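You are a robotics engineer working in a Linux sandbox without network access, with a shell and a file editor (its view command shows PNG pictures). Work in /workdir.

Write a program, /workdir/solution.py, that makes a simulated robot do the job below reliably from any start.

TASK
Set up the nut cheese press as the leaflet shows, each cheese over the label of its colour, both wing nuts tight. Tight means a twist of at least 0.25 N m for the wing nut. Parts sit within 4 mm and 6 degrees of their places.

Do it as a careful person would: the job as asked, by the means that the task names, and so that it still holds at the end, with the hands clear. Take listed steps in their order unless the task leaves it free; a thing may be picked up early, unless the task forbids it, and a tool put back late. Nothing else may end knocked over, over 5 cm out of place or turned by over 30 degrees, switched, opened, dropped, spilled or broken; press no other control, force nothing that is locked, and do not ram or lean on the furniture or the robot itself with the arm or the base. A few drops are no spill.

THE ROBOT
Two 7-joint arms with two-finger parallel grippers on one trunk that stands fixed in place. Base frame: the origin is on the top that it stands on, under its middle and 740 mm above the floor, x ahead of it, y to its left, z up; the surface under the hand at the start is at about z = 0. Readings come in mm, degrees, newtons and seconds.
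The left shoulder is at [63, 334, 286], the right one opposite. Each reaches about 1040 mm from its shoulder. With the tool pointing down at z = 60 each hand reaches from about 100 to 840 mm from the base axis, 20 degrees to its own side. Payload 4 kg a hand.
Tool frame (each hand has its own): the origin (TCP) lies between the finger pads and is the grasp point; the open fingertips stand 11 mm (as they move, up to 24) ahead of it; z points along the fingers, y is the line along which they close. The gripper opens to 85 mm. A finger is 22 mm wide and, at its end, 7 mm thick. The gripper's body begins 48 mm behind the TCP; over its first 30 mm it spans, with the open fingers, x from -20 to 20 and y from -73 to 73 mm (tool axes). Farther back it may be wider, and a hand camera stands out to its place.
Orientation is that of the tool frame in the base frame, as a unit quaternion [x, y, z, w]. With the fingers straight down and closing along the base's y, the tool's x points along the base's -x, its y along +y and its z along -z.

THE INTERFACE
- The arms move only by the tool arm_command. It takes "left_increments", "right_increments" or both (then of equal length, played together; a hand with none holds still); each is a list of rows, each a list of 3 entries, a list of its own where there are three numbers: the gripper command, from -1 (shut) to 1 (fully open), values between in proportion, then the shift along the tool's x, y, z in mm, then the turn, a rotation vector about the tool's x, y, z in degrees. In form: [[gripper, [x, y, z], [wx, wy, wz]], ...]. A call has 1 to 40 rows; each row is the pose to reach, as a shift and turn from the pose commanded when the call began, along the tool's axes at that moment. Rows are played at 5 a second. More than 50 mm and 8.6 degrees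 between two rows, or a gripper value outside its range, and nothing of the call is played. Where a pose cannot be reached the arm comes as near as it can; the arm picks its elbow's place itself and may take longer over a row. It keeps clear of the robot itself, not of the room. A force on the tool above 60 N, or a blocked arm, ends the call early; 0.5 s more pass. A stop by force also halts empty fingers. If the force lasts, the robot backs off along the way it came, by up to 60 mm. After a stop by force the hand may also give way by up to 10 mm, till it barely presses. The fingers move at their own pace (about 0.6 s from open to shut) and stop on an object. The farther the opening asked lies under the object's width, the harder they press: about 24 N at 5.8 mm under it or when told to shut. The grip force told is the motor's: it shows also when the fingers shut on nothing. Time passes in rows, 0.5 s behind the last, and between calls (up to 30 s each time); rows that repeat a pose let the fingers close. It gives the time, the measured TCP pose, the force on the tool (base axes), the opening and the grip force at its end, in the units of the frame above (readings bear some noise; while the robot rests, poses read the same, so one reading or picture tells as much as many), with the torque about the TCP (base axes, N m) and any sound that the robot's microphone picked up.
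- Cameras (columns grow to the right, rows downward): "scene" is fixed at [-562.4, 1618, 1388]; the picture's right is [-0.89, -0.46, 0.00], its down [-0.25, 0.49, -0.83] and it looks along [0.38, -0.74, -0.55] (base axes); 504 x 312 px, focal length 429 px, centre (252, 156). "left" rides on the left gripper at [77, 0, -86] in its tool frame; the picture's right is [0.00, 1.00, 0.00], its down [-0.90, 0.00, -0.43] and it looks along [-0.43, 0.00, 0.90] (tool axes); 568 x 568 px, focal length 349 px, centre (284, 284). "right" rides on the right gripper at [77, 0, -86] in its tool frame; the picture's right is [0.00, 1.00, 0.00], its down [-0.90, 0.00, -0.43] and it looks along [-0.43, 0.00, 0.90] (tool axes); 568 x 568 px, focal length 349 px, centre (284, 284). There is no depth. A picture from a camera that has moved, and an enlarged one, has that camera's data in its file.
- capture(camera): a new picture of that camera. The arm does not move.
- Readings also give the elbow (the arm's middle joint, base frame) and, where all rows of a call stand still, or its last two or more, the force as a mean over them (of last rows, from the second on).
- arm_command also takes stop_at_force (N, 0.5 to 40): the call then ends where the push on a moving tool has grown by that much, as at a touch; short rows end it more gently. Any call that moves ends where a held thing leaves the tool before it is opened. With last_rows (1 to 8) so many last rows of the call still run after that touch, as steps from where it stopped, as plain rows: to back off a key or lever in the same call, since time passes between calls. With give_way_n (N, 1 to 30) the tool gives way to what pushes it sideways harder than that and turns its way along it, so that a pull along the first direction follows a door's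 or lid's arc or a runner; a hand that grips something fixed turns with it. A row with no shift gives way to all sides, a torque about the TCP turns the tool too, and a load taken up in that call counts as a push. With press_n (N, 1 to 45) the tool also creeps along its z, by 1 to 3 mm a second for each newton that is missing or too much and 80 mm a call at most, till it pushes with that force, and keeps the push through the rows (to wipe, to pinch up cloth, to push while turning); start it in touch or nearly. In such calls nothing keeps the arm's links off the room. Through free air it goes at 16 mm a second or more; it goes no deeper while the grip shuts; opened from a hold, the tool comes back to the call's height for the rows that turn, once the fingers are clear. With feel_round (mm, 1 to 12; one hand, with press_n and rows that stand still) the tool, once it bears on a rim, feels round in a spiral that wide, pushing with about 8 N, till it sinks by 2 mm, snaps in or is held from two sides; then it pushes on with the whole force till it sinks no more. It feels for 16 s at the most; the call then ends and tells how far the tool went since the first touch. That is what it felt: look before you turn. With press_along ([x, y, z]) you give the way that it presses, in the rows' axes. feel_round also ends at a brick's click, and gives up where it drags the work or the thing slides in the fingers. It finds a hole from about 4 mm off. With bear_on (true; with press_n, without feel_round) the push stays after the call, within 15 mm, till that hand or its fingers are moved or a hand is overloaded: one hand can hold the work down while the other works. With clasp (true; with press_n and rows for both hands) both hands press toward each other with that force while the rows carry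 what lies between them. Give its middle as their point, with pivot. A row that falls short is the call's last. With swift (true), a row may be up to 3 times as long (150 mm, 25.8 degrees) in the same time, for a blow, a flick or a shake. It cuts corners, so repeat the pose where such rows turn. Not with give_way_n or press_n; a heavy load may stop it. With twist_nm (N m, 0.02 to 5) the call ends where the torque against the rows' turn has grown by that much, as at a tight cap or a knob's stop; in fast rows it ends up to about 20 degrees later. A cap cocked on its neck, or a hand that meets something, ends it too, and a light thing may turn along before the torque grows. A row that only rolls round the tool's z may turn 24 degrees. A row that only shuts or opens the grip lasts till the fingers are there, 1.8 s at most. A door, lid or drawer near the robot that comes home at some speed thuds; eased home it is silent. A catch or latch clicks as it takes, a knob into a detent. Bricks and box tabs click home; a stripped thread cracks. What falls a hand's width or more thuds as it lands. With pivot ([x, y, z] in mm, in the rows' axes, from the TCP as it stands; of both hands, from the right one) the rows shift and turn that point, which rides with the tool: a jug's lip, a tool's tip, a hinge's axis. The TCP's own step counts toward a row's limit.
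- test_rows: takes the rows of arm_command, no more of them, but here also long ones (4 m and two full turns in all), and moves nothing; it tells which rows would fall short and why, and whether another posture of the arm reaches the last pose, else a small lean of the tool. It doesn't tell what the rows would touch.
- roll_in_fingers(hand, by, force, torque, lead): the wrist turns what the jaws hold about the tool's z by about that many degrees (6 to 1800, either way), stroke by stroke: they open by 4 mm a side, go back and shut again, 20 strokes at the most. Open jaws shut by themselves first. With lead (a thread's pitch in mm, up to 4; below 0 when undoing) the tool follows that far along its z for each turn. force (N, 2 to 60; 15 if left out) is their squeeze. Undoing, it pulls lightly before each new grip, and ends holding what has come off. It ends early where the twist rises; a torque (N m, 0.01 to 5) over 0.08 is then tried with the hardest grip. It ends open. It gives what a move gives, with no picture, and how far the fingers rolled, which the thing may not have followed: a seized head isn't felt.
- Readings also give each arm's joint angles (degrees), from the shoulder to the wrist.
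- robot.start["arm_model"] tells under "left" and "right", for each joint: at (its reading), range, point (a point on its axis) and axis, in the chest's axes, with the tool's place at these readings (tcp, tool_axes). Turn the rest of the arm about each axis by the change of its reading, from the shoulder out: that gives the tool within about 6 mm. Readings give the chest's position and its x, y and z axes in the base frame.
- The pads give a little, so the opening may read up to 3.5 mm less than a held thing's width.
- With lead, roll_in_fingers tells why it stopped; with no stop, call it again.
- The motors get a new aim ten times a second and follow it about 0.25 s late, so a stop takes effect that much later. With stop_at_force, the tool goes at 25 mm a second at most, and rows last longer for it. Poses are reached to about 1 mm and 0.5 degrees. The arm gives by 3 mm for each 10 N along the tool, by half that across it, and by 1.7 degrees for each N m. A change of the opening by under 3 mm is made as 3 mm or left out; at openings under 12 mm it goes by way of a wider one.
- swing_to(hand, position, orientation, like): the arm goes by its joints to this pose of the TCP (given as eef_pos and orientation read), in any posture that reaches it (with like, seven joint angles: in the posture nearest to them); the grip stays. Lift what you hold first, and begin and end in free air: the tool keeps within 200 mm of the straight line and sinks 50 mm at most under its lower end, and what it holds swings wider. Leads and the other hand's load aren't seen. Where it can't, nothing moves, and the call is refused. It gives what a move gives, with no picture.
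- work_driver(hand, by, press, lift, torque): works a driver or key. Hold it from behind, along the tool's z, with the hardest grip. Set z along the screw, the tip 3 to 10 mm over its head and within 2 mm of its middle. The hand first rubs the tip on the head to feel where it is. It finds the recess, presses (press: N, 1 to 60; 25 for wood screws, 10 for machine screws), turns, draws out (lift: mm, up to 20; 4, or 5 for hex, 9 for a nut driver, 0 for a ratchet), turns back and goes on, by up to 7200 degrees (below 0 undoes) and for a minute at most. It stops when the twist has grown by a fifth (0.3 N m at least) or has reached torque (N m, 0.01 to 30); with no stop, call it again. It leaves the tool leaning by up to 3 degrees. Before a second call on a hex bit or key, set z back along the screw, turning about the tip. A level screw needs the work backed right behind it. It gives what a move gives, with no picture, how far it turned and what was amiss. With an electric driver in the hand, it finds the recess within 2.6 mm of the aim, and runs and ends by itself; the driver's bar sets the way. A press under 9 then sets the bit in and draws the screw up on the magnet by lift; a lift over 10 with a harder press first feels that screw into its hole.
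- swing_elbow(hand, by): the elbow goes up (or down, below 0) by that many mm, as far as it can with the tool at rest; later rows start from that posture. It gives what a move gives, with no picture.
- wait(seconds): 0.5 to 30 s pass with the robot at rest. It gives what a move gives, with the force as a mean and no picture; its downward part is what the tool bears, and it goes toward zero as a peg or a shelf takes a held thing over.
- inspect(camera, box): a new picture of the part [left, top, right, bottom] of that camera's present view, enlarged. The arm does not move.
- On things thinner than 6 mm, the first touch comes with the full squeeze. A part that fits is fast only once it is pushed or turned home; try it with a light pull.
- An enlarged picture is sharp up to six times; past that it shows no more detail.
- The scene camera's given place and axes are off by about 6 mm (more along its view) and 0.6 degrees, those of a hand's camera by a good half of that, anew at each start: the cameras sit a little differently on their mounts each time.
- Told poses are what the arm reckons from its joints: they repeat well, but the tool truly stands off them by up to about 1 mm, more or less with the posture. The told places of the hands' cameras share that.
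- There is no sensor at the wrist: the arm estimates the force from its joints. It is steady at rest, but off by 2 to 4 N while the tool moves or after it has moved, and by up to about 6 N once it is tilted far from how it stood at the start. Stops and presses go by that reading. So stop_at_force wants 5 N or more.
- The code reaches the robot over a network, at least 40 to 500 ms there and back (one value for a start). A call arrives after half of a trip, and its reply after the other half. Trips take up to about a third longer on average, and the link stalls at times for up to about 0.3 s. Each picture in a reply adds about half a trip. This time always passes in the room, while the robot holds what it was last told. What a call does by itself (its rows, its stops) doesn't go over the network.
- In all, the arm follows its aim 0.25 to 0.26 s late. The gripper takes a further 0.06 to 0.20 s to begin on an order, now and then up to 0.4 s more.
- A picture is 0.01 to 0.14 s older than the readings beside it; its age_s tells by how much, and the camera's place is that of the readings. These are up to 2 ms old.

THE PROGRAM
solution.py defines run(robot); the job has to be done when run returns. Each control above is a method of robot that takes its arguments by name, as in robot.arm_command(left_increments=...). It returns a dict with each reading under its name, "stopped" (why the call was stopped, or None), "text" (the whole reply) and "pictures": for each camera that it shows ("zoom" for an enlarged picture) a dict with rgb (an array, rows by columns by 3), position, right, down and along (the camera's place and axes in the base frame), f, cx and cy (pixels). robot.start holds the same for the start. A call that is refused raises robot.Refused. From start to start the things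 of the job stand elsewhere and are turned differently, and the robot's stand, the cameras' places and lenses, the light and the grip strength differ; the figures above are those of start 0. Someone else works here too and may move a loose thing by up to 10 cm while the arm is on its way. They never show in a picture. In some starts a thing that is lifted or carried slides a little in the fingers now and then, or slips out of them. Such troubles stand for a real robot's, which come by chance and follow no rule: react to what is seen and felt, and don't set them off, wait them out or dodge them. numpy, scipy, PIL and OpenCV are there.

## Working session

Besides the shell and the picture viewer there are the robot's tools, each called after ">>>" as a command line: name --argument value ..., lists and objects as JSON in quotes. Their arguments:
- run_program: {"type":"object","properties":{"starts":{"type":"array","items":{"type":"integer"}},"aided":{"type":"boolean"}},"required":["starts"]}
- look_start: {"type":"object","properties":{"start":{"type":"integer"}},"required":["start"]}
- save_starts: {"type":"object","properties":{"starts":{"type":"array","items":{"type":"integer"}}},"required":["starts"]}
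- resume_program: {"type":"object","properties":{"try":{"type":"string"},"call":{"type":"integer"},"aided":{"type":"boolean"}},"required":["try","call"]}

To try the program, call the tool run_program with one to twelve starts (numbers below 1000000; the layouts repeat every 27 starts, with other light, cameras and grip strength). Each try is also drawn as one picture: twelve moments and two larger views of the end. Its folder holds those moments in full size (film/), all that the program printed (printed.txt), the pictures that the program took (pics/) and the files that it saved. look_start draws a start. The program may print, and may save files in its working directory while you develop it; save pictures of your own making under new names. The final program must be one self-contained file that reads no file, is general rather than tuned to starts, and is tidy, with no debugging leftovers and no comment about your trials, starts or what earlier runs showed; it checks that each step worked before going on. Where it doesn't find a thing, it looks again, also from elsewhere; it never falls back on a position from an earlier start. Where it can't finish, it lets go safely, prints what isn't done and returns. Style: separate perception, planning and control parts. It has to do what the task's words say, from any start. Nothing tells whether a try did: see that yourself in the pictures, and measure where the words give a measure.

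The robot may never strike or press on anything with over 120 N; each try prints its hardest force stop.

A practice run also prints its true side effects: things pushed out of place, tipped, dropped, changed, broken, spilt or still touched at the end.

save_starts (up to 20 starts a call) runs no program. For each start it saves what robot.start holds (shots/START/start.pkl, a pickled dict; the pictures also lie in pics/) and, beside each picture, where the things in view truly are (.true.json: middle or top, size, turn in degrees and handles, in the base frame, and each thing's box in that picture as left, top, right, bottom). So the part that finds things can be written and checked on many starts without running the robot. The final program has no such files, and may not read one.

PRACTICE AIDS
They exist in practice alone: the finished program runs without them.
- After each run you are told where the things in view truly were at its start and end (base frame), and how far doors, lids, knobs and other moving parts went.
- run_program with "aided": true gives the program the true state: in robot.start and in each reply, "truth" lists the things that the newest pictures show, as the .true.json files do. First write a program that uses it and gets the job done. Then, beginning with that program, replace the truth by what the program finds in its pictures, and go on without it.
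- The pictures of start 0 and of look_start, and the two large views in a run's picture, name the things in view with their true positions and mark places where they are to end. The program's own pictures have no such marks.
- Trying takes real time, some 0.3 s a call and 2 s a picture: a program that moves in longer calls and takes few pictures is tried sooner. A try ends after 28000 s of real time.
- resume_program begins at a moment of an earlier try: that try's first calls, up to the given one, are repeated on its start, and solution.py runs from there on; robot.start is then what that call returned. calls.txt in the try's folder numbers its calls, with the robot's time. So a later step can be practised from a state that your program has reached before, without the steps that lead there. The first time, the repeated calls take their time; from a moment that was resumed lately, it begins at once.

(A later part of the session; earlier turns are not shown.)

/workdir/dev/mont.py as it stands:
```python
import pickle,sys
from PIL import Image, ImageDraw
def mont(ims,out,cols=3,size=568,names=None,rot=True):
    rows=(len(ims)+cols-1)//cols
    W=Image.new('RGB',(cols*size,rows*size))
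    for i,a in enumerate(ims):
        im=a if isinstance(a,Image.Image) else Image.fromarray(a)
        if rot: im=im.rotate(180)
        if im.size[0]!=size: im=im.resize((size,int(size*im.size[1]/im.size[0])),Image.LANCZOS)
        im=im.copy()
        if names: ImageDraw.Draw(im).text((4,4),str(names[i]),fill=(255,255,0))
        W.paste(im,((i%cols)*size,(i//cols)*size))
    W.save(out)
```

```bash
cd /workdir; grep -v "^     \['hardest[^']*', 'stops so far: .'\]$" runs/006_start15/printed.txt | cut -c1-210 | head -120; ls -la --time-style=full-iso runs/006_start15/ runs/006_start15/pics | head -40
```

```text
1.1 l up p=[535.8 -91.7 260. ] e=[0.  0.  0.1] w=85.2 gf=0.1 F=[-0.2 -0.2 -0.6] T=[0.02 0.   0.02] q=[37, 51, -16, 38, 12, 93, 134] 
3.4 l go p=[400.1 100.6 260.1] e=[-0.1 -0.1 45. ] w=85.2 gf=0.0 F=[-0.2 -1.5 -2.5] T=[ 0.16 -0.03  0.03] q=[26, 17, -11, 96, 3, 67, 98] 
== pan0
5.6 l go p=[455.3 292.1 199.8] e=[ 0.1 -0.1 90. ] w=85.2 gf=0.0 F=[-0.9  2.4  0.1] T=[-0.63 -0.25  0.19] q=[10, 19, 6, 105, -2, 56, 87] 
7.4 l go p=[454.6 291.4  61.7] e=[ 0.2  0.  90. ] w=85.2 gf=0.0 F=[ 0.8 -0.2 -1.5] T=[-0.19  0.05  0.22] q=[8, 33, 3, 115, -3, 32, 88] 
8.7 l fix p=[455.5 291.5  61.8] e=[ 0.2  0.  90. ] w=85.2 gf=0.0 F=[ 2.2 -0.6 -1.4] T=[-0.2   0.26  0.28] q=[8, 33, 3, 115, -3, 32, 88] 
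10.0 l fix p=[455.  292.8  61.7] e=[-0.2 -0.1 90. ] w=85.2 gf=0.1 F=[ 1.  -0.3 -1.2] T=[0.08 0.18 0.14] q=[8, 33, 3, 115, -3, 32, 88] 
11.2 l fix p=[455.1 291.5  61.5] e=[-0.2 -0.1 90. ] w=85.2 gf=0.0 F=[ 0.2 -0.3 -1.5] T=[0.02 0.06 0.11] q=[8, 33, 3, 115, -3, 32, 88] 
12.9 l go p=[454.  292.5  26.3] e=[ 0.3  0.  90. ] w=85.2 gf=0.2 F=[-0.5 -0.4 -0.7] T=[-0.05 -0.06  0.38] q=[8, 38, 4, 116, -5, 26, 89] 
14.1 l fix p=[455.4 291.5  26.4] e=[ 0.2  0.  90. ] w=85.2 gf=0.0 F=[-0.1  0.1 -1.1] T=[-0.06 -0.08  0.33] q=[8, 38, 4, 116, -5, 27, 89] 
15.3 l fix p=[455.1 292.6  26.4] e=[-0.4  0.4 90. ] w=85.2 gf=0.1 F=[ 0.3  0.3 -0.4] T=[-0.12  0.13  0.2 ] q=[7, 38, 3, 116, -5, 26, 90] 
16.5 l fix p=[455.3 291.4  27.3] e=[ 0.2  0.  90. ] w=85.2 gf=0.1 F=[0.1 1.1 0.8] T=[-0.28  0.18  0.19] q=[8, 38, 4, 116, -5, 27, 89] 
18.4 l grip p=[455.2 291.6  27.5] e=[ 0.2 -0.1 90. ] w=76.0 gf=41.8 F=[-0.8  2.2  0.7] T=[-0.61 -0.22  0.14] q=[8, 38, 4, 116, -5, 27, 89] 
21.1 l up p=[454.7 290.9 199.7] e=[ 0.2 -0.2 89.8] w=76.0 gf=41.6 F=[-0.3  1.1 -2. ] T=[-0.13  0.08 -0.06] q=[10, 19, 6, 105, -2, 56, 87] 
23.8 l go p=[345.1  -8.4 199.2] e=[ 0.1  0.1 90.1] w=76.0 gf=41.4 F=[ 0.7 -1.1 -0.3] T=[0.29 0.15 0.16] q=[48, 24, -2, 96, 1, 59, 39] 
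26.2 l go p=[345.3  -7.   48.6] e=[ 0.1  0.1 90.1] w=76.0 gf=41.5 F=[-0.9 -0.6 -0.5] T=[-0.04 -0.01  0.3 ] q=[48, 38, -2, 106, 3, 35, 38] 
27.4 l fix p=[345.6  -8.5  49.3] e=[ 0.1  0.1 90.1] w=76.0 gf=42.2 F=[-1.2 -1.2 -0.4] T=[ 0.11 -0.07  0.15] q=[48, 38, -2, 106, 3, 35, 38] 
28.6 l fix p=[344.6  -7.4  48.3] e=[-0.4 -0.1 90.1] w=76.0 gf=41.7 F=[-0.3 -0.7 -1.3] T=[0.04 0.02 0.08] q=[48, 38, -2, 107, 3, 35, 37] 
29.9 l fix p=[344.7  -8.4  48.9] e=[ 0.2  0.  89.6] w=76.0 gf=42.1 F=[-1.1  0.4 -2. ] T=[-0.09 -0.07  0.18] q=[48, 38, -3, 106, 3, 35, 38] 
31.9 l seat 40.6 p=[344.9  -7.9  42.7] e=[ 0.1 -0.1 90.2] w=76.0 gf=41.6 F=[ 0.6 -0.7 -2.3] T=[0.12 0.1  0.29] q=[48, 39, -2, 106, 3, 34, 38] stopped in row 3 (left hand): the force on the tool changed by as mu
     ["stopped in row 3 (left hand): the force on the tool changed by as much as was asked; the commanded pose now lies on the row's line, as far along as the tool got"]
33.6 l grip p=[344.9  -7.9  42.9] e=[ 0.1 -0.1 90.2] w=85.2 gf=0.1 F=[ 0.4 -0.5 -0.5] T=[0.11 0.05 0.24] q=[48, 39, -2, 106, 3, 34, 38] 
35.8 l up p=[345.   -8.  200.4] e=[ 0.2 -0.  90.2] w=85.2 gf=0.1 F=[ 0.5 -1.9 -0.7] T=[0.19 0.1  0.14] q=[46, 24, -5, 96, 2, 60, 38] 
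== plate0
38.0 l go p=[365.5 194.3 200.6] e=[-0.  -0.1 44.9] w=56.4 gf=0.0 F=[-1.1 -1.1 -1.2] T=[ 0.16 -0.22  0.09] q=[-1, 14, -30, 115, 8, 54, 102] 
39.9 l go p=[364.4 195.2  69.6] e=[ 0.1 -0.  45. ] w=56.4 gf=0.1 F=[0.8 2.1 0.9] T=[-0.23  0.3   0.22] q=[8, 29, -21, 126, 22, 29, 89] 
41.1 l fix p=[365.6 195.4  69.9] e=[ 0.1 -0.1 45. ] w=56.4 gf=0.0 F=[0.5 0.8 0.9] T=[-0.15  0.18  0.18] q=[8, 29, -21, 125, 22, 29, 89] 
42.3 l fix p=[365.5 195.4  69.9] e=[ 0.1 -0.1 45. ] w=56.4 gf=0.0 F=[0.5 0.8 0.9] T=[-0.15  0.17  0.18] q=[8, 29, -21, 125, 22, 29, 89] 
43.6 l fix p=[364.6 194.5  69.6] e=[ 0.1 -0.1 45. ] w=56.4 gf=0.0 F=[0.  0.3 1.6] T=[-0.05  0.22  0.13] q=[8, 29, -21, 126, 22, 29, 89] 
45.3 l go p=[365.  194.9  35.2] e=[-0.3  0.2 45. ] w=56.4 gf=0.0 F=[-0.6  0.3  1. ] T=[-0.08 -0.19  0.16] q=[11, 34, -17, 127, 26, 22, 86] 
46.5 l fix p=[365.4 194.9  35. ] e=[ 0.2 -0.1 44.9] w=56.4 gf=0.1 F=[-0.3  0.9  0.6] T=[-0.2   0.01  0.09] q=[11, 34, -17, 127, 26, 22, 86] 
47.7 l fix p=[364.5 194.9  35. ] e=[-0.3  0.2 45. ] w=56.4 gf=0.1 F=[0.1 1.2 0.4] T=[-0.15 -0.03  0.34] q=[11, 34, -17, 127, 26, 22, 86] 
49.0 l fix p=[365.6 195.2  34.9] e=[ 0.2 -0.1 45. ] w=56.4 gf=0.0 F=[0.2 0.9 0.1] T=[-0.15  0.05  0.25] q=[11, 34, -17, 127, 26, 22, 86] 
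50.9 l grip p=[365.6 195.2  35. ] e=[ 0.2 -0.1 45. ] w=44.9 gf=41.4 F=[0.1 0.9 0.3] T=[-0.15  0.06  0.24] q=[11, 34, -17, 127, 26, 22, 86] 
53.6 l up p=[365.  195.2 199.5] e=[ 0.2 -0.1 45. ] w=44.9 gf=41.8 F=[-1.4 -0.7 -2.5] T=[-0.09 -0.28  0.15] q=[-3, 14, -32, 115, 9, 54, 101] 
56.2 l go p=[344.2 -85.9 200.1] e=[-0.2  0.2 44.6] w=44.9 gf=42.1 F=[-0.3  1.8 -1.2] T=[-0.3  -0.02  0.21] q=[38, 35, -30, 83, 18, 66, 65] 
58.4 l go p=[344.3 -84.1  64.9] e=[ 0.1 -0.  45. ] w=44.9 gf=42.1 F=[-0.9  1.6 -0.5] T=[-0.26 -0.09  0.21] q=[40, 45, -25, 93, 24, 48, 60] 
59.8 l fix p=[346.  -85.9  65.3] e=[ 0.1  0.1 45. ] w=44.9 gf=42.2 F=[-2.   1.6 -0.7] T=[-0.16 -0.11  0.17] q=[40, 45, -25, 92, 24, 48, 60] 
61.0 l fix p=[344.8 -85.1  65.3] e=[ 0.1  0.1 45.2] w=44.9 gf=41.8 F=[-0.4  0.8 -1.8] T=[-0.06 -0.05  0.32] q=[40, 45, -25, 92, 24, 48, 60] 
62.2 l fix p=[345.3 -86.2  64.9] e=[-0.2 -0.4 45.2] w=44.9 gf=41.6 F=[-1.   1.5 -0.3] T=[-0.31  0.03  0.28] q=[41, 45, -25, 92, 24, 48, 59] 
64.7 l seat 50.9 p=[344.4 -85.   54. ] e=[ 0.   0.1 44.6] w=44.9 gf=42.1 F=[ 0.1 -0.6  0.7] T=[0.17 0.19 0.13] q=[40, 46, -25, 93, 25, 46, 60] stopped in row 6 (left hand): the force on the tool changed by as m
     ["stopped in row 6 (left hand): the force on the tool changed by as much as was asked; the commanded pose now lies on the row's line, as far along as the tool got"]
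66.3 l grip p=[344.4 -85.   53.9] e=[ 0.   0.1 44.6] w=50.1 gf=0.0 F=[ 0.3 -0.8  0. ] T=[0.16 0.19 0.12] q=[40, 46, -25, 93, 25, 46, 60] 
68.4 l up p=[344.4 -85.6 200.7] e=[ 0.   0.1 44.7] w=50.1 gf=0.0 F=[-0.5  1.6 -0.1] T=[-0.19  0.06  0.36] q=[37, 35, -30, 83, 18, 67, 65] 
== plate1
71.4 l go p=[365.3 280.5 200.5] e=[ 0.   0.1 44.7] w=56.0 gf=0.0 F=[-0.1 -0.7 -2.3] T=[ 0.08 -0.09  0.16] q=[-16, 10, -29, 119, 6, 53, 119] 
73.2 l go p=[364.8 279.9  69.5] e=[-0.  -0.1 45.3] w=56.0 gf=0.1 F=[-0.1  1.  -0.5] T=[-0.25  0.13  0.11] q=[-6, 27, -20, 130, 21, 26, 104] 
74.5 l fix p=[365.8 280.1  69.5] e=[-0.  -0.1 45.2] w=56.0 gf=0.1 F=[-0.7  0.4 -0.4] T=[-0.1  -0.05  0.19] q=[-6, 27, -20, 130, 21, 26, 104] 
75.8 l fix p=[364.7 279.8  70.4] e=[-0.  -0.1 44.7] w=56.0 gf=0.1 F=[-1.4 -0.4 -0.6] T=[ 0.01 -0.12  0.14] q=[-6, 27, -20, 130, 22, 26, 104] 
77.0 l fix p=[365.3 279.9  69.7] e=[ 0.1  0.1 45.1] w=56.0 gf=0.1 F=[ 0.3 -0.3 -0.6] T=[-0.06  0.16  0.06] q=[-7, 27, -20, 130, 21, 26, 104] 
78.7 l go p=[364.5 279.8  34.5] e=[ 0.2  0.2 45.1] w=56.0 gf=0.0 F=[ 0.6  1.2 -0.2] T=[-0.16  0.21  0.37] q=[-2, 33, -15, 131, 26, 19, 100] 
79.9 l fix p=[365.8 280.2  35.2] e=[-0.1 -0.3 45. ] w=56.0 gf=0.1 F=[ 0.1  0.1 -0.3] T=[-0.14  0.01  0.25] q=[-2, 32, -14, 132, 26, 18, 100] 
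81.2 l fix p=[364.6 280.   35.1] e=[-0.2  0.4 45. ] w=56.0 gf=0.1 F=[-0.2  0.5 -1.3] T=[-0.06  0.02  0.27] q=[-3, 33, -16, 132, 26, 19, 100] 
82.4 l fix p=[365.6 280.1  34.9] e=[-0.1 -0.3 45. ] w=56.0 gf=0.1 F=[-0.3  0.  -1.1] T=[-0.1  -0.12  0.13] q=[-2, 32, -14, 132, 26, 18, 100] 
84.3 l grip p=[365.6 280.1  35.1] e=[-0.  -0.4 45. ] w=44.9 gf=41.9 F=[-0.5  0.2 -0.9] T=[-0.13 -0.14  0.15] q=[-2, 32, -14, 132, 26, 18, 100] 
86.5 l up p=[365.5 279.8 200.2] e=[-0.1 -0.3 45. ] w=44.9 gf=41.4 F=[-0.3 -0.1 -0.5] T=[-0.02  0.05  0.2 ] q=[-16, 10, -29, 119, 6, 52, 118] 
89.1 l go p=[344.1 -20.2 198.8] e=[ 0.1  0.3 44.7] w=44.9 gf=42.1 F=[-1.7  0.4 -1.5] T=[-0.22 -0.25  0.18] q=[28, 29, -34, 94, 18, 62, 69] 
91.4 l go p=[344.7 -18.3  65.1] e=[ 0.1 -0.1 44.8] w=44.9 gf=41.6 F=[-0.5 -0.4 -0.2] T=[ 0.03 -0.16  0.23] q=[33, 41, -27, 104, 26, 42, 61] 
92.6 l fix p=[345.3 -20.6  64.3] e=[ 0.1 -0.  45.3] w=44.9 gf=42.0 F=[-1.2 -0.9  0.3] T=[ 0.09 -0.22  0.28] q=[33, 41, -27, 103, 26, 42, 61] 
93.9 l fix p=[345.3 -19.7  65.4] e=[ 0.1 -0.  45.3] w=44.9 gf=41.0 F=[ 0.  -0.8  0.1] T=[ 0.02 -0.18  0.17] q=[33, 41, -27, 103, 26, 42, 61] 
95.3 l fix p=[345.1 -20.4  65.1] e=[ 0.1 -0.1 44.8] w=44.9 gf=41.5 F=[ 0.4  0.3 -0.6] T=[-0.22  0.02  0.06] q=[33, 41, -27, 103, 26, 42, 61] 
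97.3 l seat 50.9 p=[344.6 -19.7  54.3] e=[-0.2  0.1 44.8] w=44.9 gf=42.3 F=[-1.7 -1.5  1.2] T=[ 0.28 -0.11  0.32] q=[33, 42, -26, 104, 27, 40, 60] stopped in row 5 (left hand): the force on the tool changed by 
     ["stopped in row 5 (left hand): the force on the tool changed by as much as was asked; the commanded pose now lies on the row's line, as far along as the tool got"]
99.0 l grip p=[344.7 -19.8  54.3] e=[-0.2  0.1 44.8] w=50.1 gf=0.0 F=[-1.4 -1.7  0.4] T=[ 0.25 -0.14  0.32] q=[33, 42, -26, 104, 27, 40, 60] 
101.0 l up p=[344.7 -20.2 199.8] e=[-0.3  0.1 44.9] w=50.1 gf=0.0 F=[-1.4  1.6 -2.2] T=[-0.34 -0.26  0.17] q=[28, 29, -34, 94, 18, 62, 68] 
== plate2
104.1 l go p=[364.9 365.6 200.5] e=[-0.1  0.  45. ] w=56.0 gf=0.1 F=[-1.7  1.6  0.1] T=[-0.32 -0.12  0.2 ] q=[-31, 10, -27, 119, 5, 52, 136] 
106.0 l go p=[364.6 364.5  69.6] e=[ 0.   0.1 44.9] w=56.0 gf=0.1 F=[-1.3  0.3 -0.9] T=[-0.03 -0.03  0.29] q=[-21, 27, -19, 130, 20, 26, 121] 
107.2 l fix p=[365.3 365.2  69.9] e=[ 0.  0. 45.] w=56.0 gf=0.0 F=[-0.4 -0.1  0.2] T=[-0.17 -0.07  0.25] q=[-22, 27, -19, 130, 20, 26, 121] 
108.5 l fix p=[365.3 365.3  70. ] e=[ 0.  0. 45.] w=56.0 gf=0.1 F=[-0.4 -0.1  0.1] T=[-0.16 -0.08  0.25] q=[-22, 27, -19, 130, 20, 26, 121] 
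109.8 l fix p=[364.3 365.   70. ] e=[ 0.  0. 45.] w=56.0 gf=0.1 F=[-1.  -0.1 -0.1] T=[-0.09 -0.21  0.13] q=[-22, 27, -19, 130, 20, 26, 121] 
111.4 l go p=[365.1 364.8  34.7] e=[ 0.   0.  44.9] w=56.0 gf=0.1 F=[ 1.5  0.9 -0.2] T=[-0.14  0.28  0.37] q=[-17, 32, -14, 132, 24, 18, 118] 
112.6 l fix p=[365.1 364.9  34.9] e=[ 0.  0. 45.] w=56.0 gf=0.1 F=[ 1.5  0.9 -0.1] T=[-0.14  0.28  0.35] q=[-17, 32, -14, 132, 24, 18, 118] 
114.5 l grip p=[365.5 365.5  35.4] e=[ 0.4 -0.2 45. ] w=44.9 gf=41.5 F=[-0.1  0.5  0.9] T=[-0.19  0.11  0.28] q=[-16, 32, -13, 132, 24, 18, 117] 
116.8 l up p=[364.4 365.5 200. ] e=[ 0.4 -0.2 45. ] w=44.9 gf=41.5 F=[ 0.5  2.3 -0.7] T=[-0.3   0.07  0.09] q=[-32, 10, -29, 119, 7, 52, 134] 
119.6 l go p=[344.9  45.2 200.5] e=[-0.5  0.1 44.8] w=44.9 gf=41.8 F=[-0.5  0.1 -0.4] T=[-0.02 -0.06  0.1 ] q=[17, 24, -38, 103, 17, 58, 74] 
121.8 l go p=[345.3  47.   65. ] e=[ 0.1  0.1 45.3] w=44.9 gf=41.8 F=[-1.9 -0.4  1. ] T=[-0.03 -0.19  0.07] q=[25, 37, -28, 113, 28, 37, 63] 
123.1 l fix p=[344.9  44.8  65.2] e=[ 0.   0.1 44.9] w=44.9 gf=41.9 F=[-0.7 -1.   0.9] T=[-0.06 -0.05  0.11] q=[25, 37, -29, 113, 28, 37, 64] 
124.3 l fix p=[344.7  46.   65. ] e=[ 0.   0.1 44.9] w=44.9 gf=42.0 F=[-0.8 -1.   1.1] T=[-0.1  -0.07  0.18] q=[25, 37, -29, 113, 28, 37, 64] 
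125.6 l fix p=[345.5  45.1  65. ] e=[-0.2 -0.3 44.9] w=44.9 gf=41.2 F=[-1.2 -0.6  0.1] T=[-0.12 -0.12  0.3 ] q=[25, 37, -28, 113, 29, 37, 63] 
127.5 l seat 50.9 p=[345.1  45.7  54.4] e=[ 0.3 -0.1 45.4] w=44.9 gf=41.2 F=[ 0.3 -0.8 -0.3] T=[0.12 0.25 0.22] q=[26, 38, -27, 113, 29, 36, 62] stopped in row 6 (left hand): the force on the tool changed by as
     ["stopped in row 6 (left hand): the force on the tool changed by as much as was asked; the commanded pose now lies on the row's line, as far along as the tool got"]
129.1 l grip p=[345.2  45.8  54.4] e=[ 0.3 -0.1 45.4] w=50.1 gf=0.0 F=[ 0.8 -0.8 -1.3] T=[0.1  0.21 0.22] q=[26, 38, -27, 113, 29, 36, 62] 
131.1 l up p=[345.6  46.  200.3] e=[ 0.2 -0.1 45.4] w=50.1 gf=0.1 F=[ 0.6  1.1 -0.3] T=[-0.27  0.09  0.21] q=[17, 24, -38, 103, 17, 59, 73] 
== mould0
133.7 l go p=[277.4 195.  199.5] e=[ 0.  -0.3 44.8] w=68.0 gf=0.1 F=[-1.   0.6  0.4] T=[-0.16  0.03  0.18] q=[-6, 3, -40, 126, 3, 51, 100] 
135.3 l go p=[277.9 194.6  85.8] e=[-0.   0.3 45.4] w=68.0 gf=0.1 F=[-1.1  0.2 -0.9] T=[ 0.05 -0.08  0.26] q=[7, 22, -30, 138, 24, 25, 77] 
136.6 l fix p=[277.7 194.7  85.5] e=[-0.   0.3 44.9] w=68.0 gf=0.1 F=[-0.3  0.5 -0.4] T=[-0.12  0.12  0.27] q=[7, 22, -30, 138, 25, 25, 77] 
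137.8 l fix p=[278.5 194.9  85.5] e=[ 0.2 -0.3 44.9] w=68.0 gf=0.0 F=[ 0.6  1.1 -0.2] T=[-0.34  0.12  0.32] q=[9, 22, -29, 138, 26, 26, 76] 
139.1 l fix p=[277.4 195.7  85.7] e=[-0.3 -0.1 44.9] w=68.0 gf=0.0 F=[0.9 0.9 1.4] T=[-0.13 -0.02  0.19] q=[8, 21, -29, 138, 25, 25, 76] 
140.7 l go p=[278.1 195.   50.5] e=[-0.   0.3 44.9] w=68.0 gf=0.1 F=[ 1.3 -0.2  0.9] T=[-0.07  0.24  0.33] q=[15, 28, -20, 140, 33, 17, 70] 
141.9 l fix p=[278.3 194.9  50.8] e=[-0.   0.3 44.9] w=68.0 gf=0.0 F=[ 1.3 -0.1  0.9] T=[-0.09  0.24  0.34] q=[15, 27, -20, 140, 33, 17, 70] 
143.2 l fix p=[278.2 195.   50.5] e=[ 0.2 -0.2 45.2] w=68.0 gf=0.1 F=[1.2 0.2 0.3] T=[-0.12  0.45  0.14] q=[17, 27, -20, 140, 33, 17, 69] 
144.4 l fix p=[278.2 195.   50.4] e=[ 0.2 -0.2 45.2] w=68.0 gf=0.0 F=[1.3 0.1 0.3] T=[-0.12  0.45  0.13] q=[17, 27, -20, 140, 33, 17, 69] 
146.5 l grip p=[278.2 195.   50.4] e=[ 0.2 -0.2 45.2] w=0.0 gf=33.1 F=[1.3 0.2 0.3] T=[-0.11  0.45  0.12] q=[17, 27, -20, 140, 33, 17, 69] 
149.1 l up p=[277.6 195.2 199.8] e=[ 0.2 -0.2 45.2] w=0.0 gf=33.0 F=[-0.6 -1.2  0.3] T=[ 0.2  -0.27  0.12] q=[-9, 4, -42, 126, 3, 51, 100] 
151.7 l go p=[344.1 -85.9 200.8] e=[-0.   0.3 44.8] w=0.0 gf=33.7 F=[ 0.4 -1.1  0.4] T=[ 0.08 -0.01  0.32] q=[33, 37, -38, 83, 24, 68, 61] 
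153.8 l go p=[345.2 -85.4  86.1] e=[-0.2 -0.2 44.9] w=0.0 gf=34.0 F=[-1.5 -0.6  0.5] T=[-0.07 -0.11  0.25] q=[36, 45, -33, 92, 30, 52, 55] 
155.0 l fix p=[345.3 -85.4  86.3] e=[-0.2 -0.2 44.9] w=0.0 gf=33.7 F=[-1.5 -0.5  0.4] T=[-0.07 -0.1   0.26] q=[36, 45, -33, 92, 30, 52, 55] 
156.3 l fix p=[345.1 -85.5  84.5] e=[-0.1  0.1 45.4] w=0.0 gf=34.0 F=[-1.1 -0.2  0.3] T=[-0.04 -0.24  0.41] q=[36, 45, -33, 91, 29, 52, 55] 
157.5 l fix p=[345.3 -85.7  85.8] e=[ 0.5 -0.1 44.9] w=0.0 gf=33.3 F=[-0.4  0.2 -0.6] T=[-0.03 -0.01  0.11] q=[36, 46, -34, 91, 29, 53, 56] 
159.8 l seat 73.6 p=[345.2 -85.2  70.6] e=[ 0.1  0.2 44.9] w=0.0 gf=33.7 F=[ 0.4 -0.5  0. ] T=[-0.11  0.    0.09] q=[36, 47, -33, 92, 30, 50, 55] 
161.9 l grip p=[344.7 -85.6  70.7] e=[-0.2 -0.2 44.9] w=60.5 gf=0.0 F=[ 0.7 -0.1  1.8] T=[0.06 0.14 0.19] q=[36, 46, -32, 92, 31, 50, 55] 
163.9 l up p=[345.1 -84.8 200.5] e=[-0.2 -0.2 44.9] w=60.5 gf=0.1 F=[1.2 0.1 0.4] T=[0.08 0.18 0.03] q=[33, 37, -38, 83, 24, 68, 61] 
== mould1
167.0 l go p=[277.7 280.2 198.8] e=[-0.2  0.2 44.9] w=68.4 gf=0.0 F=[ 0.1  0.5 -0.3] T=[-0.12  0.01  0.1 ] q=[-24, -2, -35, 131, -2, 51, 126] 
168.6 l go p=[277.8 280.   85.7] e=[ 0.1  0.1 44.9] w=68.4 gf=0.1 F=[ 0.5  0.7 -0.9] T=[-0.23 -0.03  0.11] q=[-10, 18, -27, 143, 23, 22, 97] 
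172.2 l go p=[277.9 279.3  50.9] e=[-0.3 -0.  45. ] w=80.3 gf=1.5 F=[0.5 0.9 0.6] T=[-0.45  0.01  0.23] q=[-26, 36, -54, 145, 70, 31, 46] 
174.1 l fix p=[277.9 280.1  51.2] e=[ 0.1 -0.  45. ] w=69.9 gf=1.3 F=[0.7 0.9 1.6] T=[0.03 0.14 0.09] q=[-26, 36, -54, 145, 70, 31, 46] stopped in row 2 (left hand): the held thing left the tool; the commanded 
     ['stopped in row 2 (left hand): the held thing left the tool; the commanded pose is now the measured one']
175.4 l fix p=[278.8 279.7  51.3] e=[-0.1 -0.1 44.9] w=69.9 gf=1.6 F=[0.6 0.8 2.5] T=[-0.25  0.12  0.17] q=[-31, 42, -64, 145, 74, 39, 41] 
176.6 l fix p=[278.  279.4  50.3] e=[-0.2 -0.2 44.8] w=69.9 gf=1.2 F=[ 0.3 -0.3  2.6] T=[-0.17  0.05  0.18] q=[-32, 45, -67, 145, 75, 42, 38] 
178.7 l grip p=[277.3 280.4  51.5] e=[-0.   0.3 45.1] w=4.8 gf=39.3 F=[ 0.4 -0.3  6.9] T=[-0.04  0.16  0.14] q=[-33, 45, -67, 145, 74, 42, 40] 
180.7 l up p=[276.3 279.6 198. ] e=[ 0.1  0.2 45.2] w=4.8 gf=39.1 F=[-0.7  0.6 -2.2] T=[-0.11 -0.09  0.01] q=[-61, 36, -106, 130, 37, 66, 69] 
183.4 l go p=[344.2 -20.  199.3] e=[-0.3 -0.  44.8] w=4.8 gf=39.1 F=[ 0.   0.4 -1.5] T=[-0.06  0.09  0.2 ] q=[12, 42, -66, 94, 40, 71, 49] 
185.4 l go p=[345.1 -19.   86. ] e=[ 0.1 -0.  44.8] w=4.8 gf=39.3 F=[0.1 1.2 0.3] T=[-0.12  0.13  0.32] q=[16, 50, -58, 102, 50, 58, 41] 
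186.6 l fix p=[345.1 -20.2  85.4] e=[ 0.1 -0.  45.3] w=4.8 gf=39.0 F=[0.2 0.9 0.1] T=[-0.01  0.18  0.27] q=[17, 50, -57, 102, 50, 58, 41] 
187.8 l fix p=[345.2 -20.2  85.6] e=[ 0.1 -0.  45.3] w=4.8 gf=39.0 F=[0.2 0.8 0.1] T=[-0.01  0.19  0.27] q=[17, 50, -57, 102, 50, 58, 41] 
189.1 l fix p=[345.1 -20.2  85.4] e=[ 0.1 -0.1 44.8] w=4.8 gf=38.8 F=[ 0.4  1.  -0.5] T=[-0.18  0.2   0.27] q=[17, 50, -57, 102, 50, 58, 41] 
190.4 l seat 73.6 p=[345.1 -20.5  84.3] e=[ 0.1 -0.1 44.8] w=4.8 gf=38.9 F=[-0.2  1.4  1. ] T=[-0.08  0.08  0.28] q=[17, 50, -57, 102, 50, 58, 41] stopped in row 2 (left hand): the force on the tool changed by 
runs/006_start15/:
total 19600
drwxr-xr-x 4 agent agent     4096 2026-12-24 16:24:57.926586697 +0000 .
drwxr-xr-x 6 agent agent     4096 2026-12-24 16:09:06.178551911 +0000 ..
-rw-r--r-- 1 agent agent     7477 1970-01-01 00:00:00.000000000 +0000 calls.txt
drwxr-xr-x 2 agent agent     4096 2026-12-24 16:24:57.898586696 +0000 film
-rw-r--r-- 1 agent agent  1529593 1970-01-01 00:00:00.000000000 +0000 film.png
-rw-r--r-- 1 agent agent 18434155 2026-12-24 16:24:24.090585460 +0000 log.pkl
drwxr-xr-x 2 agent agent     4096 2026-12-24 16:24:24.070088074 +0000 pics
-rw-r--r-- 1 agent agent    61677 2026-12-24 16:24:22.290585394 +0000 printed.txt
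-rw-r--r-- 1 agent agent     4788 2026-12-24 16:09:06.182984684 +0000 solution.py

runs/006_start15/pics:
total 8308
drwxr-xr-x 2 agent agent   4096 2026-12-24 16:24:24.070088074 +0000 .
drwxr-xr-x 4 agent agent   4096 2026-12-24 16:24:57.926586697 +0000 ..
-rw-r--r-- 1 agent agent    194 1970-01-01 00:00:00.000000000 +0000 000_left.json
-rw-r--r-- 1 agent agent 423125 1970-01-01 00:00:00.000000000 +0000 000_left.png
-rw-r--r-- 1 agent agent    195 1970-01-01 00:00:00.000000000 +0000 000_right.json
-rw-r--r-- 1 agent agent 380874 1970-01-01 00:00:00.000000000 +0000 000_right.png
-rw-r--r-- 1 agent agent    194 1970-01-01 00:00:00.000000000 +0000 000_scene.json
-rw-r--r-- 1 agent agent 248993 1970-01-01 00:00:00.000000000 +0000 000_scene.png
-rw-r--r-- 1 agent agent    189 1970-01-01 00:00:00.000000000 +0000 016_left.json
-rw-r--r-- 1 agent agent 388755 1970-01-01 00:00:00.000000000 +0000 016_left.png
-rw-r--r-- 1 agent agent    191 1970-01-01 00:00:00.000000000 +0000 025_left.json
-rw-r--r-- 1 agent agent 391328 1970-01-01 00:00:00.000000000 +0000 025_left.png
-rw-r--r-- 1 agent agent    195 1970-01-01 00:00:00.000000000 +0000 042_left.json
-rw-r--r-- 1 agent agent 376070 1970-01-01 00:00:00.000000000 +0000 042_left.png
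-rw-r--r-- 1 agent agent    195 1970-01-01 00:00:00.000000000 +0000 051_left.json
-rw-r--r-- 1 agent agent 412409 1970-01-01 00:00:00.000000000 +0000 051_left.png
-rw-r--r-- 1 agent agent    193 1970-01-01 00:00:00.000000000 +0000 102_left.json
-rw-r--r-- 1 agent agent 455254 1970-01-01 00:00:00.000000000 +0000 102_left.png
-rw-r--r-- 1 agent agent    194 1970-01-01 00:00:00.000000000 +0000 115_left.json
-rw-r--r-- 1 agent agent 361259 1970-01-01 00:00:00.000000000 +0000 115_left.png
-rw-r--r-- 1 agent agent    194 1970-01-01 00:00:00.000000000 +0000 123_left.json
-rw-r--r-- 1 agent agent 421390 1970-01-01 00:00:00.000000000 +0000 123_left.png
-rw-r--r-- 1 agent agent    195 1970-01-01 00:00:00.000000000 +0000 168_left.json
-rw-r--r-- 1 agent agent 444762 1970-01-01 00:00:00.000000000 +0000 168_left.png
-rw-r--r-- 1 agent agent    199 1970-01-01 00:00:00.000000000 +0000 183_right.json
-rw-r--r-- 1 agent agent 360636 1970-01-01 00:00:00.000000000 +0000 183_right.png
```

View /workdir/runs/006_start15/film.png

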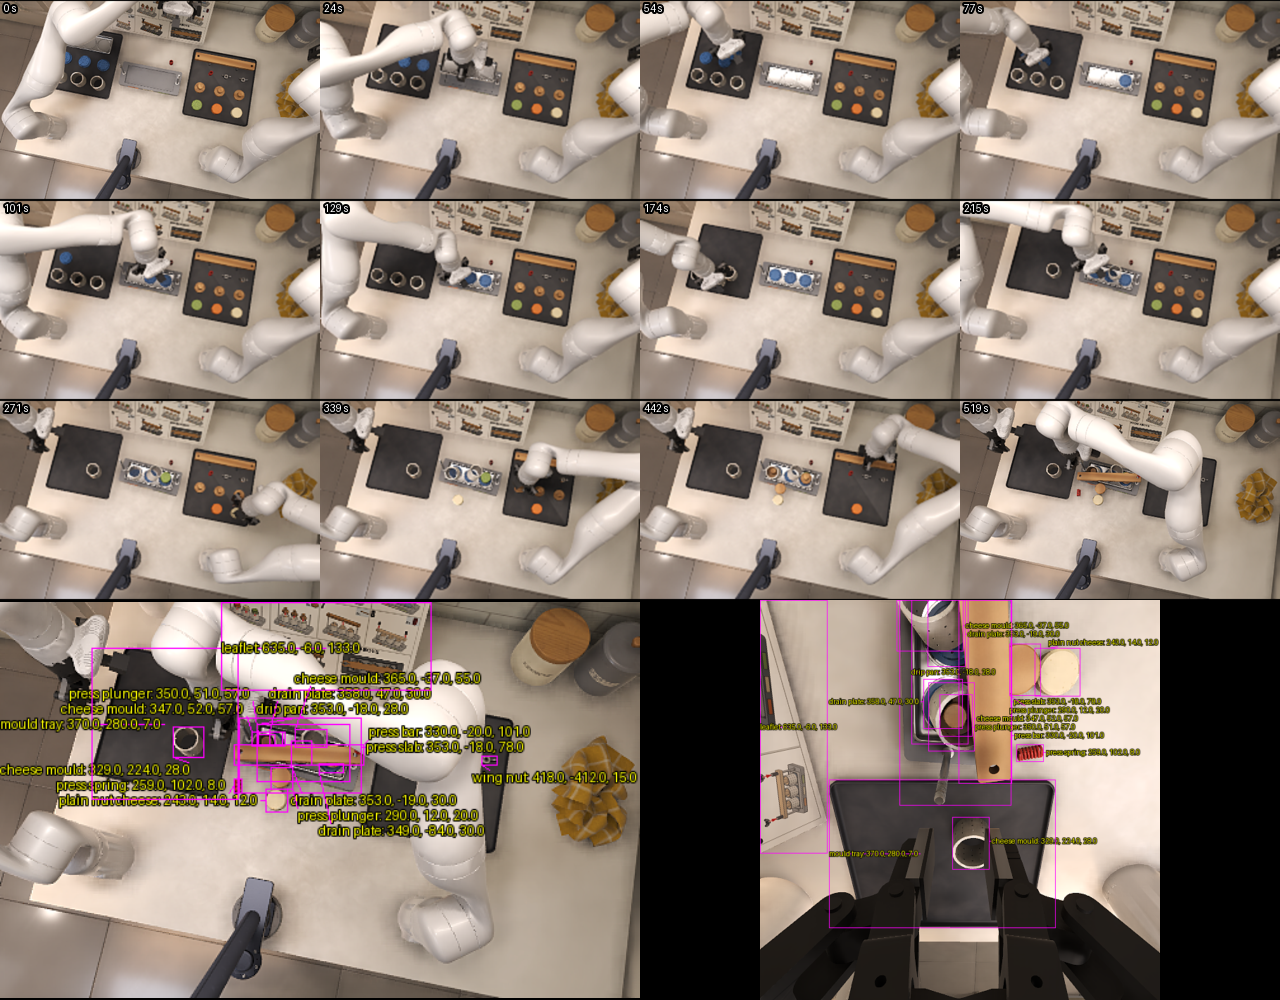

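```bash
cd /workdir; grep -v "^     \[" runs/006_start15/printed.txt | awk '/== cheese0/,0' | grep -E "==|grip|seat| up " | cut -c1-200 | head -60; grep -h "heard" runs/006_start15/printed.txt | cut -c1-60 | sort | uniq -c; python3 -c "
import sys; sys.path.insert(0,'dev')
from mont import *
L=pickle.load(open('runs/006_start15/log.pkl','rb'))
print([l[0] for l in L])
D={l[0]:l[1] for l in L}
def m(ns,out,**k): mont([D[n]['rgb'] for n in ns],out,names=ns,**k)
m(['pan0g','pan0h','plate0g','plate0h','plates','mould0g','cheese0g','cheese0h','plunger0g','bar0g','bar0h','spring0g'],'pics/a.png',size=400,cols=4)
"
```

```text
== cheese0
249.0 r grip p=[ 269.7 -235.3   37.6] e=[ -0.2   0.4 135.2] w=43.6 gf=1.0 F=[-0.3 -1.5 -1.7] T=[ 0.59 -0.14 -0.17] q=[-8, 36, -45, 145, 75, 26, -148] 
251.8 r up p=[ 269.6 -235.6  199.5] e=[ -0.2   0.4 135.2] w=43.6 gf=1.2 F=[ 0.4  0.4 -0.7] T=[ 0.18 -0.06 -0.08] q=[-55, 24, -100, 130, 29, 58, -107] 
262.0 r seat 99.5 p=[345.8 -85.6  98.9] e=[  0.2   0.3 135.2] w=43.6 gf=1.1 F=[-0.6 -0.1  1.5] T=[ 0.32 -0.11 -0.05] q=[3, 40, -56, 115, 45, 50, -130] 
263.6 r grip p=[345.8 -85.7  99. ] e=[  0.2   0.3 135.2] w=50.4 gf=0.1 F=[-0.5 -0.1  1.9] T=[ 0.31 -0.1  -0.06] q=[3, 40, -56, 115, 45, 50, -130] 
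265.5 r up p=[345.8 -86.5 199.9] e=[  0.2   0.3 135.2] w=50.4 gf=0.1 F=[-0.3 -0.7  0. ] T=[ 0.38 -0.1  -0.21] q=[-6, 32, -68, 107, 34, 64, -120] 
== cheese1
281.8 r grip p=[ 271.9 -406.3   38.3] e=[ 0.000e+00 -1.000e-01  1.351e+02] w=43.9 gf=1.3 F=[0.  0.4 0.7] T=[ 0.14 -0.12  0.  ] q=[-68, 68, -86, 145, 80, 70, -119] 
284.8 r up p=[ 273.2 -397.1  172.6] e=[ -0.7  -0.5 137.1] w=43.9 gf=0.8 F=[ 0.2 -1.3 -0.2] T=[ 0.65 -0.04 -0.24] q=[-77, 58, -114, 134, 51, 82, -104] stopped in row 7 (right hand): the arm was blocked
296.1 r seat 99.5 p=[345.1 -19.7  99.3] e=[ 0.00e+00 -1.00e-01  1.35e+02] w=42.8 gf=0.0 F=[ 0.3 -0.4  0.8] T=[ 0.45 -0.06  0.  ] q=[7, 52, -68, 107, 55, 63, -143] 
297.7 r grip p=[345.3 -19.7  99.4] e=[  0.   0. 135.] w=50.1 gf=0.1 F=[ 0.4 -0.4  0.8] T=[ 0.46 -0.05  0.  ] q=[7, 52, -68, 107, 55, 63, -143] 
299.5 r up p=[344.8 -20.  199.9] e=[  0.    0.  134.8] w=50.1 gf=0.0 F=[ 0.5 -1.  -0.7] T=[ 0.42  0.11 -0.09] q=[3, 45, -77, 99, 46, 75, -136] 
== cheese2
313.4 r grip p=[ 274.8 -319.9   57.1] e=[  0.6  -0.5 135.2] w=42.8 gf=0.1 F=[-1.1 -0.6  0.8] T=[ 0.29 -0.14 -0.08] q=[-47, 60, -86, 145, 74, 64, -138] 
315.5 r up p=[ 275.2 -319.5  200. ] e=[  0.6  -0.5 135.2] w=42.8 gf=0.1 F=[-0.6 -1.1 -2. ] T=[ 0.41 -0.1  -0.09] q=[-62, 49, -114, 131, 44, 80, -118] 
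326.2 r seat 99.5 p=[346.   45.9 106.8] e=[ -0.8   0.2 135.1] w=43.2 gf=0.5 F=[-0.2  0.2  1.4] T=[ 0.28 -0.28 -0.11] q=[16, 54, -66, 97, 55, 66, -143] stopped in row 5 (right hand): the force on the t
327.8 r grip p=[345.7  45.6 106.5] e=[ -0.3  -0.2 135.1] w=50.1 gf=0.1 F=[-0.3 -0.2 -0.1] T=[ 0.32 -0.1  -0.14] q=[16, 54, -66, 97, 54, 66, -143] 
329.6 r up p=[344.5  46.2 199.9] e=[ -0.4  -0.2 135.1] w=50.1 gf=0.1 F=[ 0.9 -0.7 -1.3] T=[ 0.39 -0.01 -0.25] q=[14, 48, -72, 90, 46, 77, -137] 
== plunger0
345.7 r grip p=[ 348.2 -234.1   52.1] e=[1.000e-01 1.000e-01 1.351e+02] w=22.0 gf=42.0 F=[-0.4 -0.4 -0.4] T=[ 0.29 -0.15 -0.01] q=[-27, 54, -71, 131, 70, 55, -136] 
348.5 r up p=[ 347.6 -234.1  229.9] e=[1.000e-01 1.000e-01 1.351e+02] w=22.0 gf=41.9 F=[ 0.  -0.5 -1.2] T=[ 0.52  0.05 -0.19] q=[-43, 40, -98, 115, 41, 76, -115] 
359.0 r seat 105.7 p=[345.1 -85.4 108.2] e=[ -0.   -0.3 135. ] w=21.6 gf=42.1 F=[-0.9 -0.4  1. ] T=[ 0.26 -0.12  0.07] q=[-4, 47, -70, 115, 53, 59, -138] stopped in row 7 (right hand): the force on th
360.8 r grip p=[345.2 -85.5 108.2] e=[ -0.   -0.3 135. ] w=30.4 gf=0.0 F=[-0.7 -0.6  0.1] T=[ 0.28 -0.12  0.07] q=[-4, 47, -70, 115, 53, 59, -138] 
362.8 r up p=[344.5 -85.6 229.6] e=[ -0.   -0.3 135. ] w=30.4 gf=0.0 F=[ 0.1 -1.2 -1.1] T=[ 0.48 -0.14 -0.15] q=[-11, 38, -82, 104, 40, 74, -127] 
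== plunger1
378.0 r grip p=[ 346.8 -319.5   51.9] e=[ -0.3  -0.4 135.1] w=22.0 gf=41.6 F=[-0.4  0.2  0.2] T=[ 0.39 -0.16 -0.03] q=[-46, 57, -76, 134, 72, 58, -123] 
380.3 r up p=[ 347.6 -318.9  229.6] e=[ -0.2  -0.4 135.1] w=22.0 gf=41.8 F=[-0.9 -0.4 -1.5] T=[ 0.27 -0.23 -0.32] q=[-61, 44, -104, 118, 43, 79, -103] 
389.9 r seat 105.7 p=[343.7 -18.8 128. ] e=[-3.000e-01 -1.000e-01  1.352e+02] w=21.6 gf=41.8 F=[ 0.4 -1.7  0.6] T=[ 0.7   0.12 -0.21] q=[7, 47, -67, 105, 50, 63, -138] stopped in row 2 (right hand): t
391.6 r grip p=[343.9 -18.9 128.2] e=[ -0.3   0.  135.2] w=30.4 gf=0.1 F=[ 0.5 -1.8  0.4] T=[ 0.7   0.1  -0.21] q=[7, 47, -67, 105, 50, 63, -138] 
393.4 r up p=[343.8 -19.6 230.3] e=[ -0.3   0.  135.2] w=30.4 gf=0.1 F=[-1.  -0.4 -1.8] T=[ 0.2  -0.19 -0.21] q=[3, 40, -76, 96, 40, 76, -131] 
== plunger2
409.1 r grip p=[ 348.  -404.7   51.5] e=[ -0.   -0.3 135.1] w=22.0 gf=41.9 F=[-1.8 -0.2  1.3] T=[ 0.26 -0.42 -0.18] q=[-63, 63, -81, 132, 74, 66, -108] 
411.3 r up p=[ 348.1 -404.6  229.9] e=[ -0.   -0.3 135.1] w=22.0 gf=41.9 F=[-0.9 -0.8 -1.8] T=[ 0.48 -0.32 -0.17] q=[-74, 49, -106, 116, 47, 84, -91] 
421.9 r seat 105.7 p=[343.3  46.1 126.8] e=[  0.4  -0.4 134.9] w=22.0 gf=41.5 F=[-0.7 -2.5 -0.4] T=[ 0.6  -0.14 -0.07] q=[17, 50, -63, 95, 48, 66, -138] stopped in row 3 (right hand): the force on the
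423.5 r grip p=[343.3  46.  127.2] e=[  0.4  -0.3 135. ] w=30.4 gf=0.2 F=[-0.6 -2.6 -0.4] T=[ 0.61 -0.14 -0.07] q=[17, 50, -63, 95, 48, 66, -138] 
425.4 r up p=[343.2  45.7 230.4] e=[  0.3  -0.4 135. ] w=30.4 gf=0.1 F=[-0.9 -0.6 -0.9] T=[ 0.48 -0.31 -0.3 ] q=[15, 44, -70, 86, 41, 79, -133] 
== bar0
441.7 r grip p=[ 479.7 -320.9   43.3] e=[ 0.  0. 90.] w=32.0 gf=42.6 F=[ 0.1 -0.5  0.8] T=[ 0.46 -0.14 -0.09] q=[-32, 51, -53, 110, 56, 49, -141] 
444.6 r up p=[ 479.9 -320.5  230.2] e=[ 0.  0. 90.] w=32.0 gf=42.0 F=[-0.9 -0.8 -2.4] T=[ 0.41 -0.06 -0.16] q=[-42, 37, -70, 96, 36, 73, -126] 
455.3 r seat 125.0 p=[344.5 -19.8 172.2] e=[ 0.2 -0.2 90.2] w=32.0 gf=41.7 F=[-1.  -0.4 -0.6] T=[ 0.42 -0.2  -0.11] q=[18, 30, -43, 102, 24, 57, -160] stopped in row 6 (right hand): the force on the t
456.9 r grip p=[344.7 -19.6 172.1] e=[-0.2  0.3 90.2] w=40.0 gf=0.1 F=[-1.5  0.1  0.2] T=[ 0.22 -0.16 -0.13] q=[19, 30, -42, 102, 24, 57, -160] 
458.4 r up p=[344.7 -20.1 230.5] e=[ 0.2  0.2 90.1] w=40.0 gf=0.0 F=[-0.8 -1.  -0.1] T=[ 0.45 -0.28 -0.28] q=[16, 26, -46, 96, 20, 67, -157] 
== spring0
473.7 r grip p=[ 417.9 -269.9   44. ] e=[  0.2   0.2 135.3] w=16.8 gf=41.8 F=[-0.1 -0.3 -0.3] T=[ 0.4  -0.03 -0.27] q=[-19, 41, -41, 121, 48, 36, -101] 
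476.6 r up p=[ 418.1 -269.7  229.7] e=[  0.2   0.2 135.3] w=16.8 gf=41.8 F=[-0.8 -0.6 -0.4] T=[ 0.38 -0.21 -0.21] q=[-37, 25, -64, 106, 25, 65, -81] 
485.7 r seat 152.9 p=[ 345.9 -136.2  195.3] e=[1.000e-01 0.000e+00 1.351e+02] w=16.8 gf=42.2 F=[-1.3 -1.   1.2] T=[ 0.56 -0.19 -0.09] q=[-11, 24, -60, 113, 24, 57, -105] stopped in row 3 (right hand):
487.4 r grip p=[ 345.9 -136.2  195.3] e=[1.000e-01 0.000e+00 1.351e+02] w=25.6 gf=0.1 F=[-1.2 -0.9  0.6] T=[ 0.55 -0.2  -0.08] q=[-11, 24, -60, 113, 24, 57, -105] 
488.9 r up p=[ 345.1 -136.6  229.8] e=[-0.000e+00  1.000e-01  1.351e+02] w=25.6 gf=0.1 F=[-0.6 -0.7 -1. ] T=[ 0.37 -0.12 -0.25] q=[-14, 20, -62, 109, 20, 63, -101] 
== spring1
504.1 r grip p=[433.2 -93.   39.6] e=[-0.4 -0.2 90. ] w=16.4 gf=42.1 F=[-0.1 -0.6 -0.1] T=[ 0.36 -0.11 -0.05] q=[12, 44, -31, 106, 35, 39, -154] 
506.5 r up p=[433.1 -93.1 229.7] e=[-0.4 -0.1 90. ] w=16.4 gf=41.9 F=[ 0.7 -0.5 -0.3] T=[ 0.44  0.12 -0.2 ] q=[3, 28, -44, 93, 22, 67, -142] 
515.3 r seat 152.9 p=[345.9  97.4 196.3] e=[-0.1 -0.2 89.8] w=15.6 gf=41.6 F=[-0.4 -0.8 -0.3] T=[ 0.46 -0.16 -0.15] q=[36, 38, -36, 81, 23, 68, -164] stopped in row 2 (right hand): the force on the to
516.9 r grip p=[345.9  97.3 196.5] e=[-0.1 -0.2 89.8] w=25.6 gf=0.0 F=[-0.4 -1.  -0.1] T=[ 0.48 -0.16 -0.15] q=[36, 38, -36, 81, 23, 68, -164] 
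518.3 r up p=[345.8  97.2 230.1] e=[-0.2 -0.2 89.8] w=25.6 gf=0.2 F=[-0.4 -0.4 -0.5] T=[ 0.37 -0.13 -0.18] q=[36, 36, -36, 78, 21, 73, -163] 
      1      ['heard: thud', 'hardest press of base, trunk or arm so
['pan0g', 'pan0h', 'plate0g', 'plate0h', 'plates', 'mould0g', 'mould0h', 'moulds', 'cheese0g', 'cheese0h', 'cheeses', 'plunger0g', 'plunger0h', 'plungers', 'bar0g', 'bar0h', 'spring0g', 'spring0h', 'end']
```

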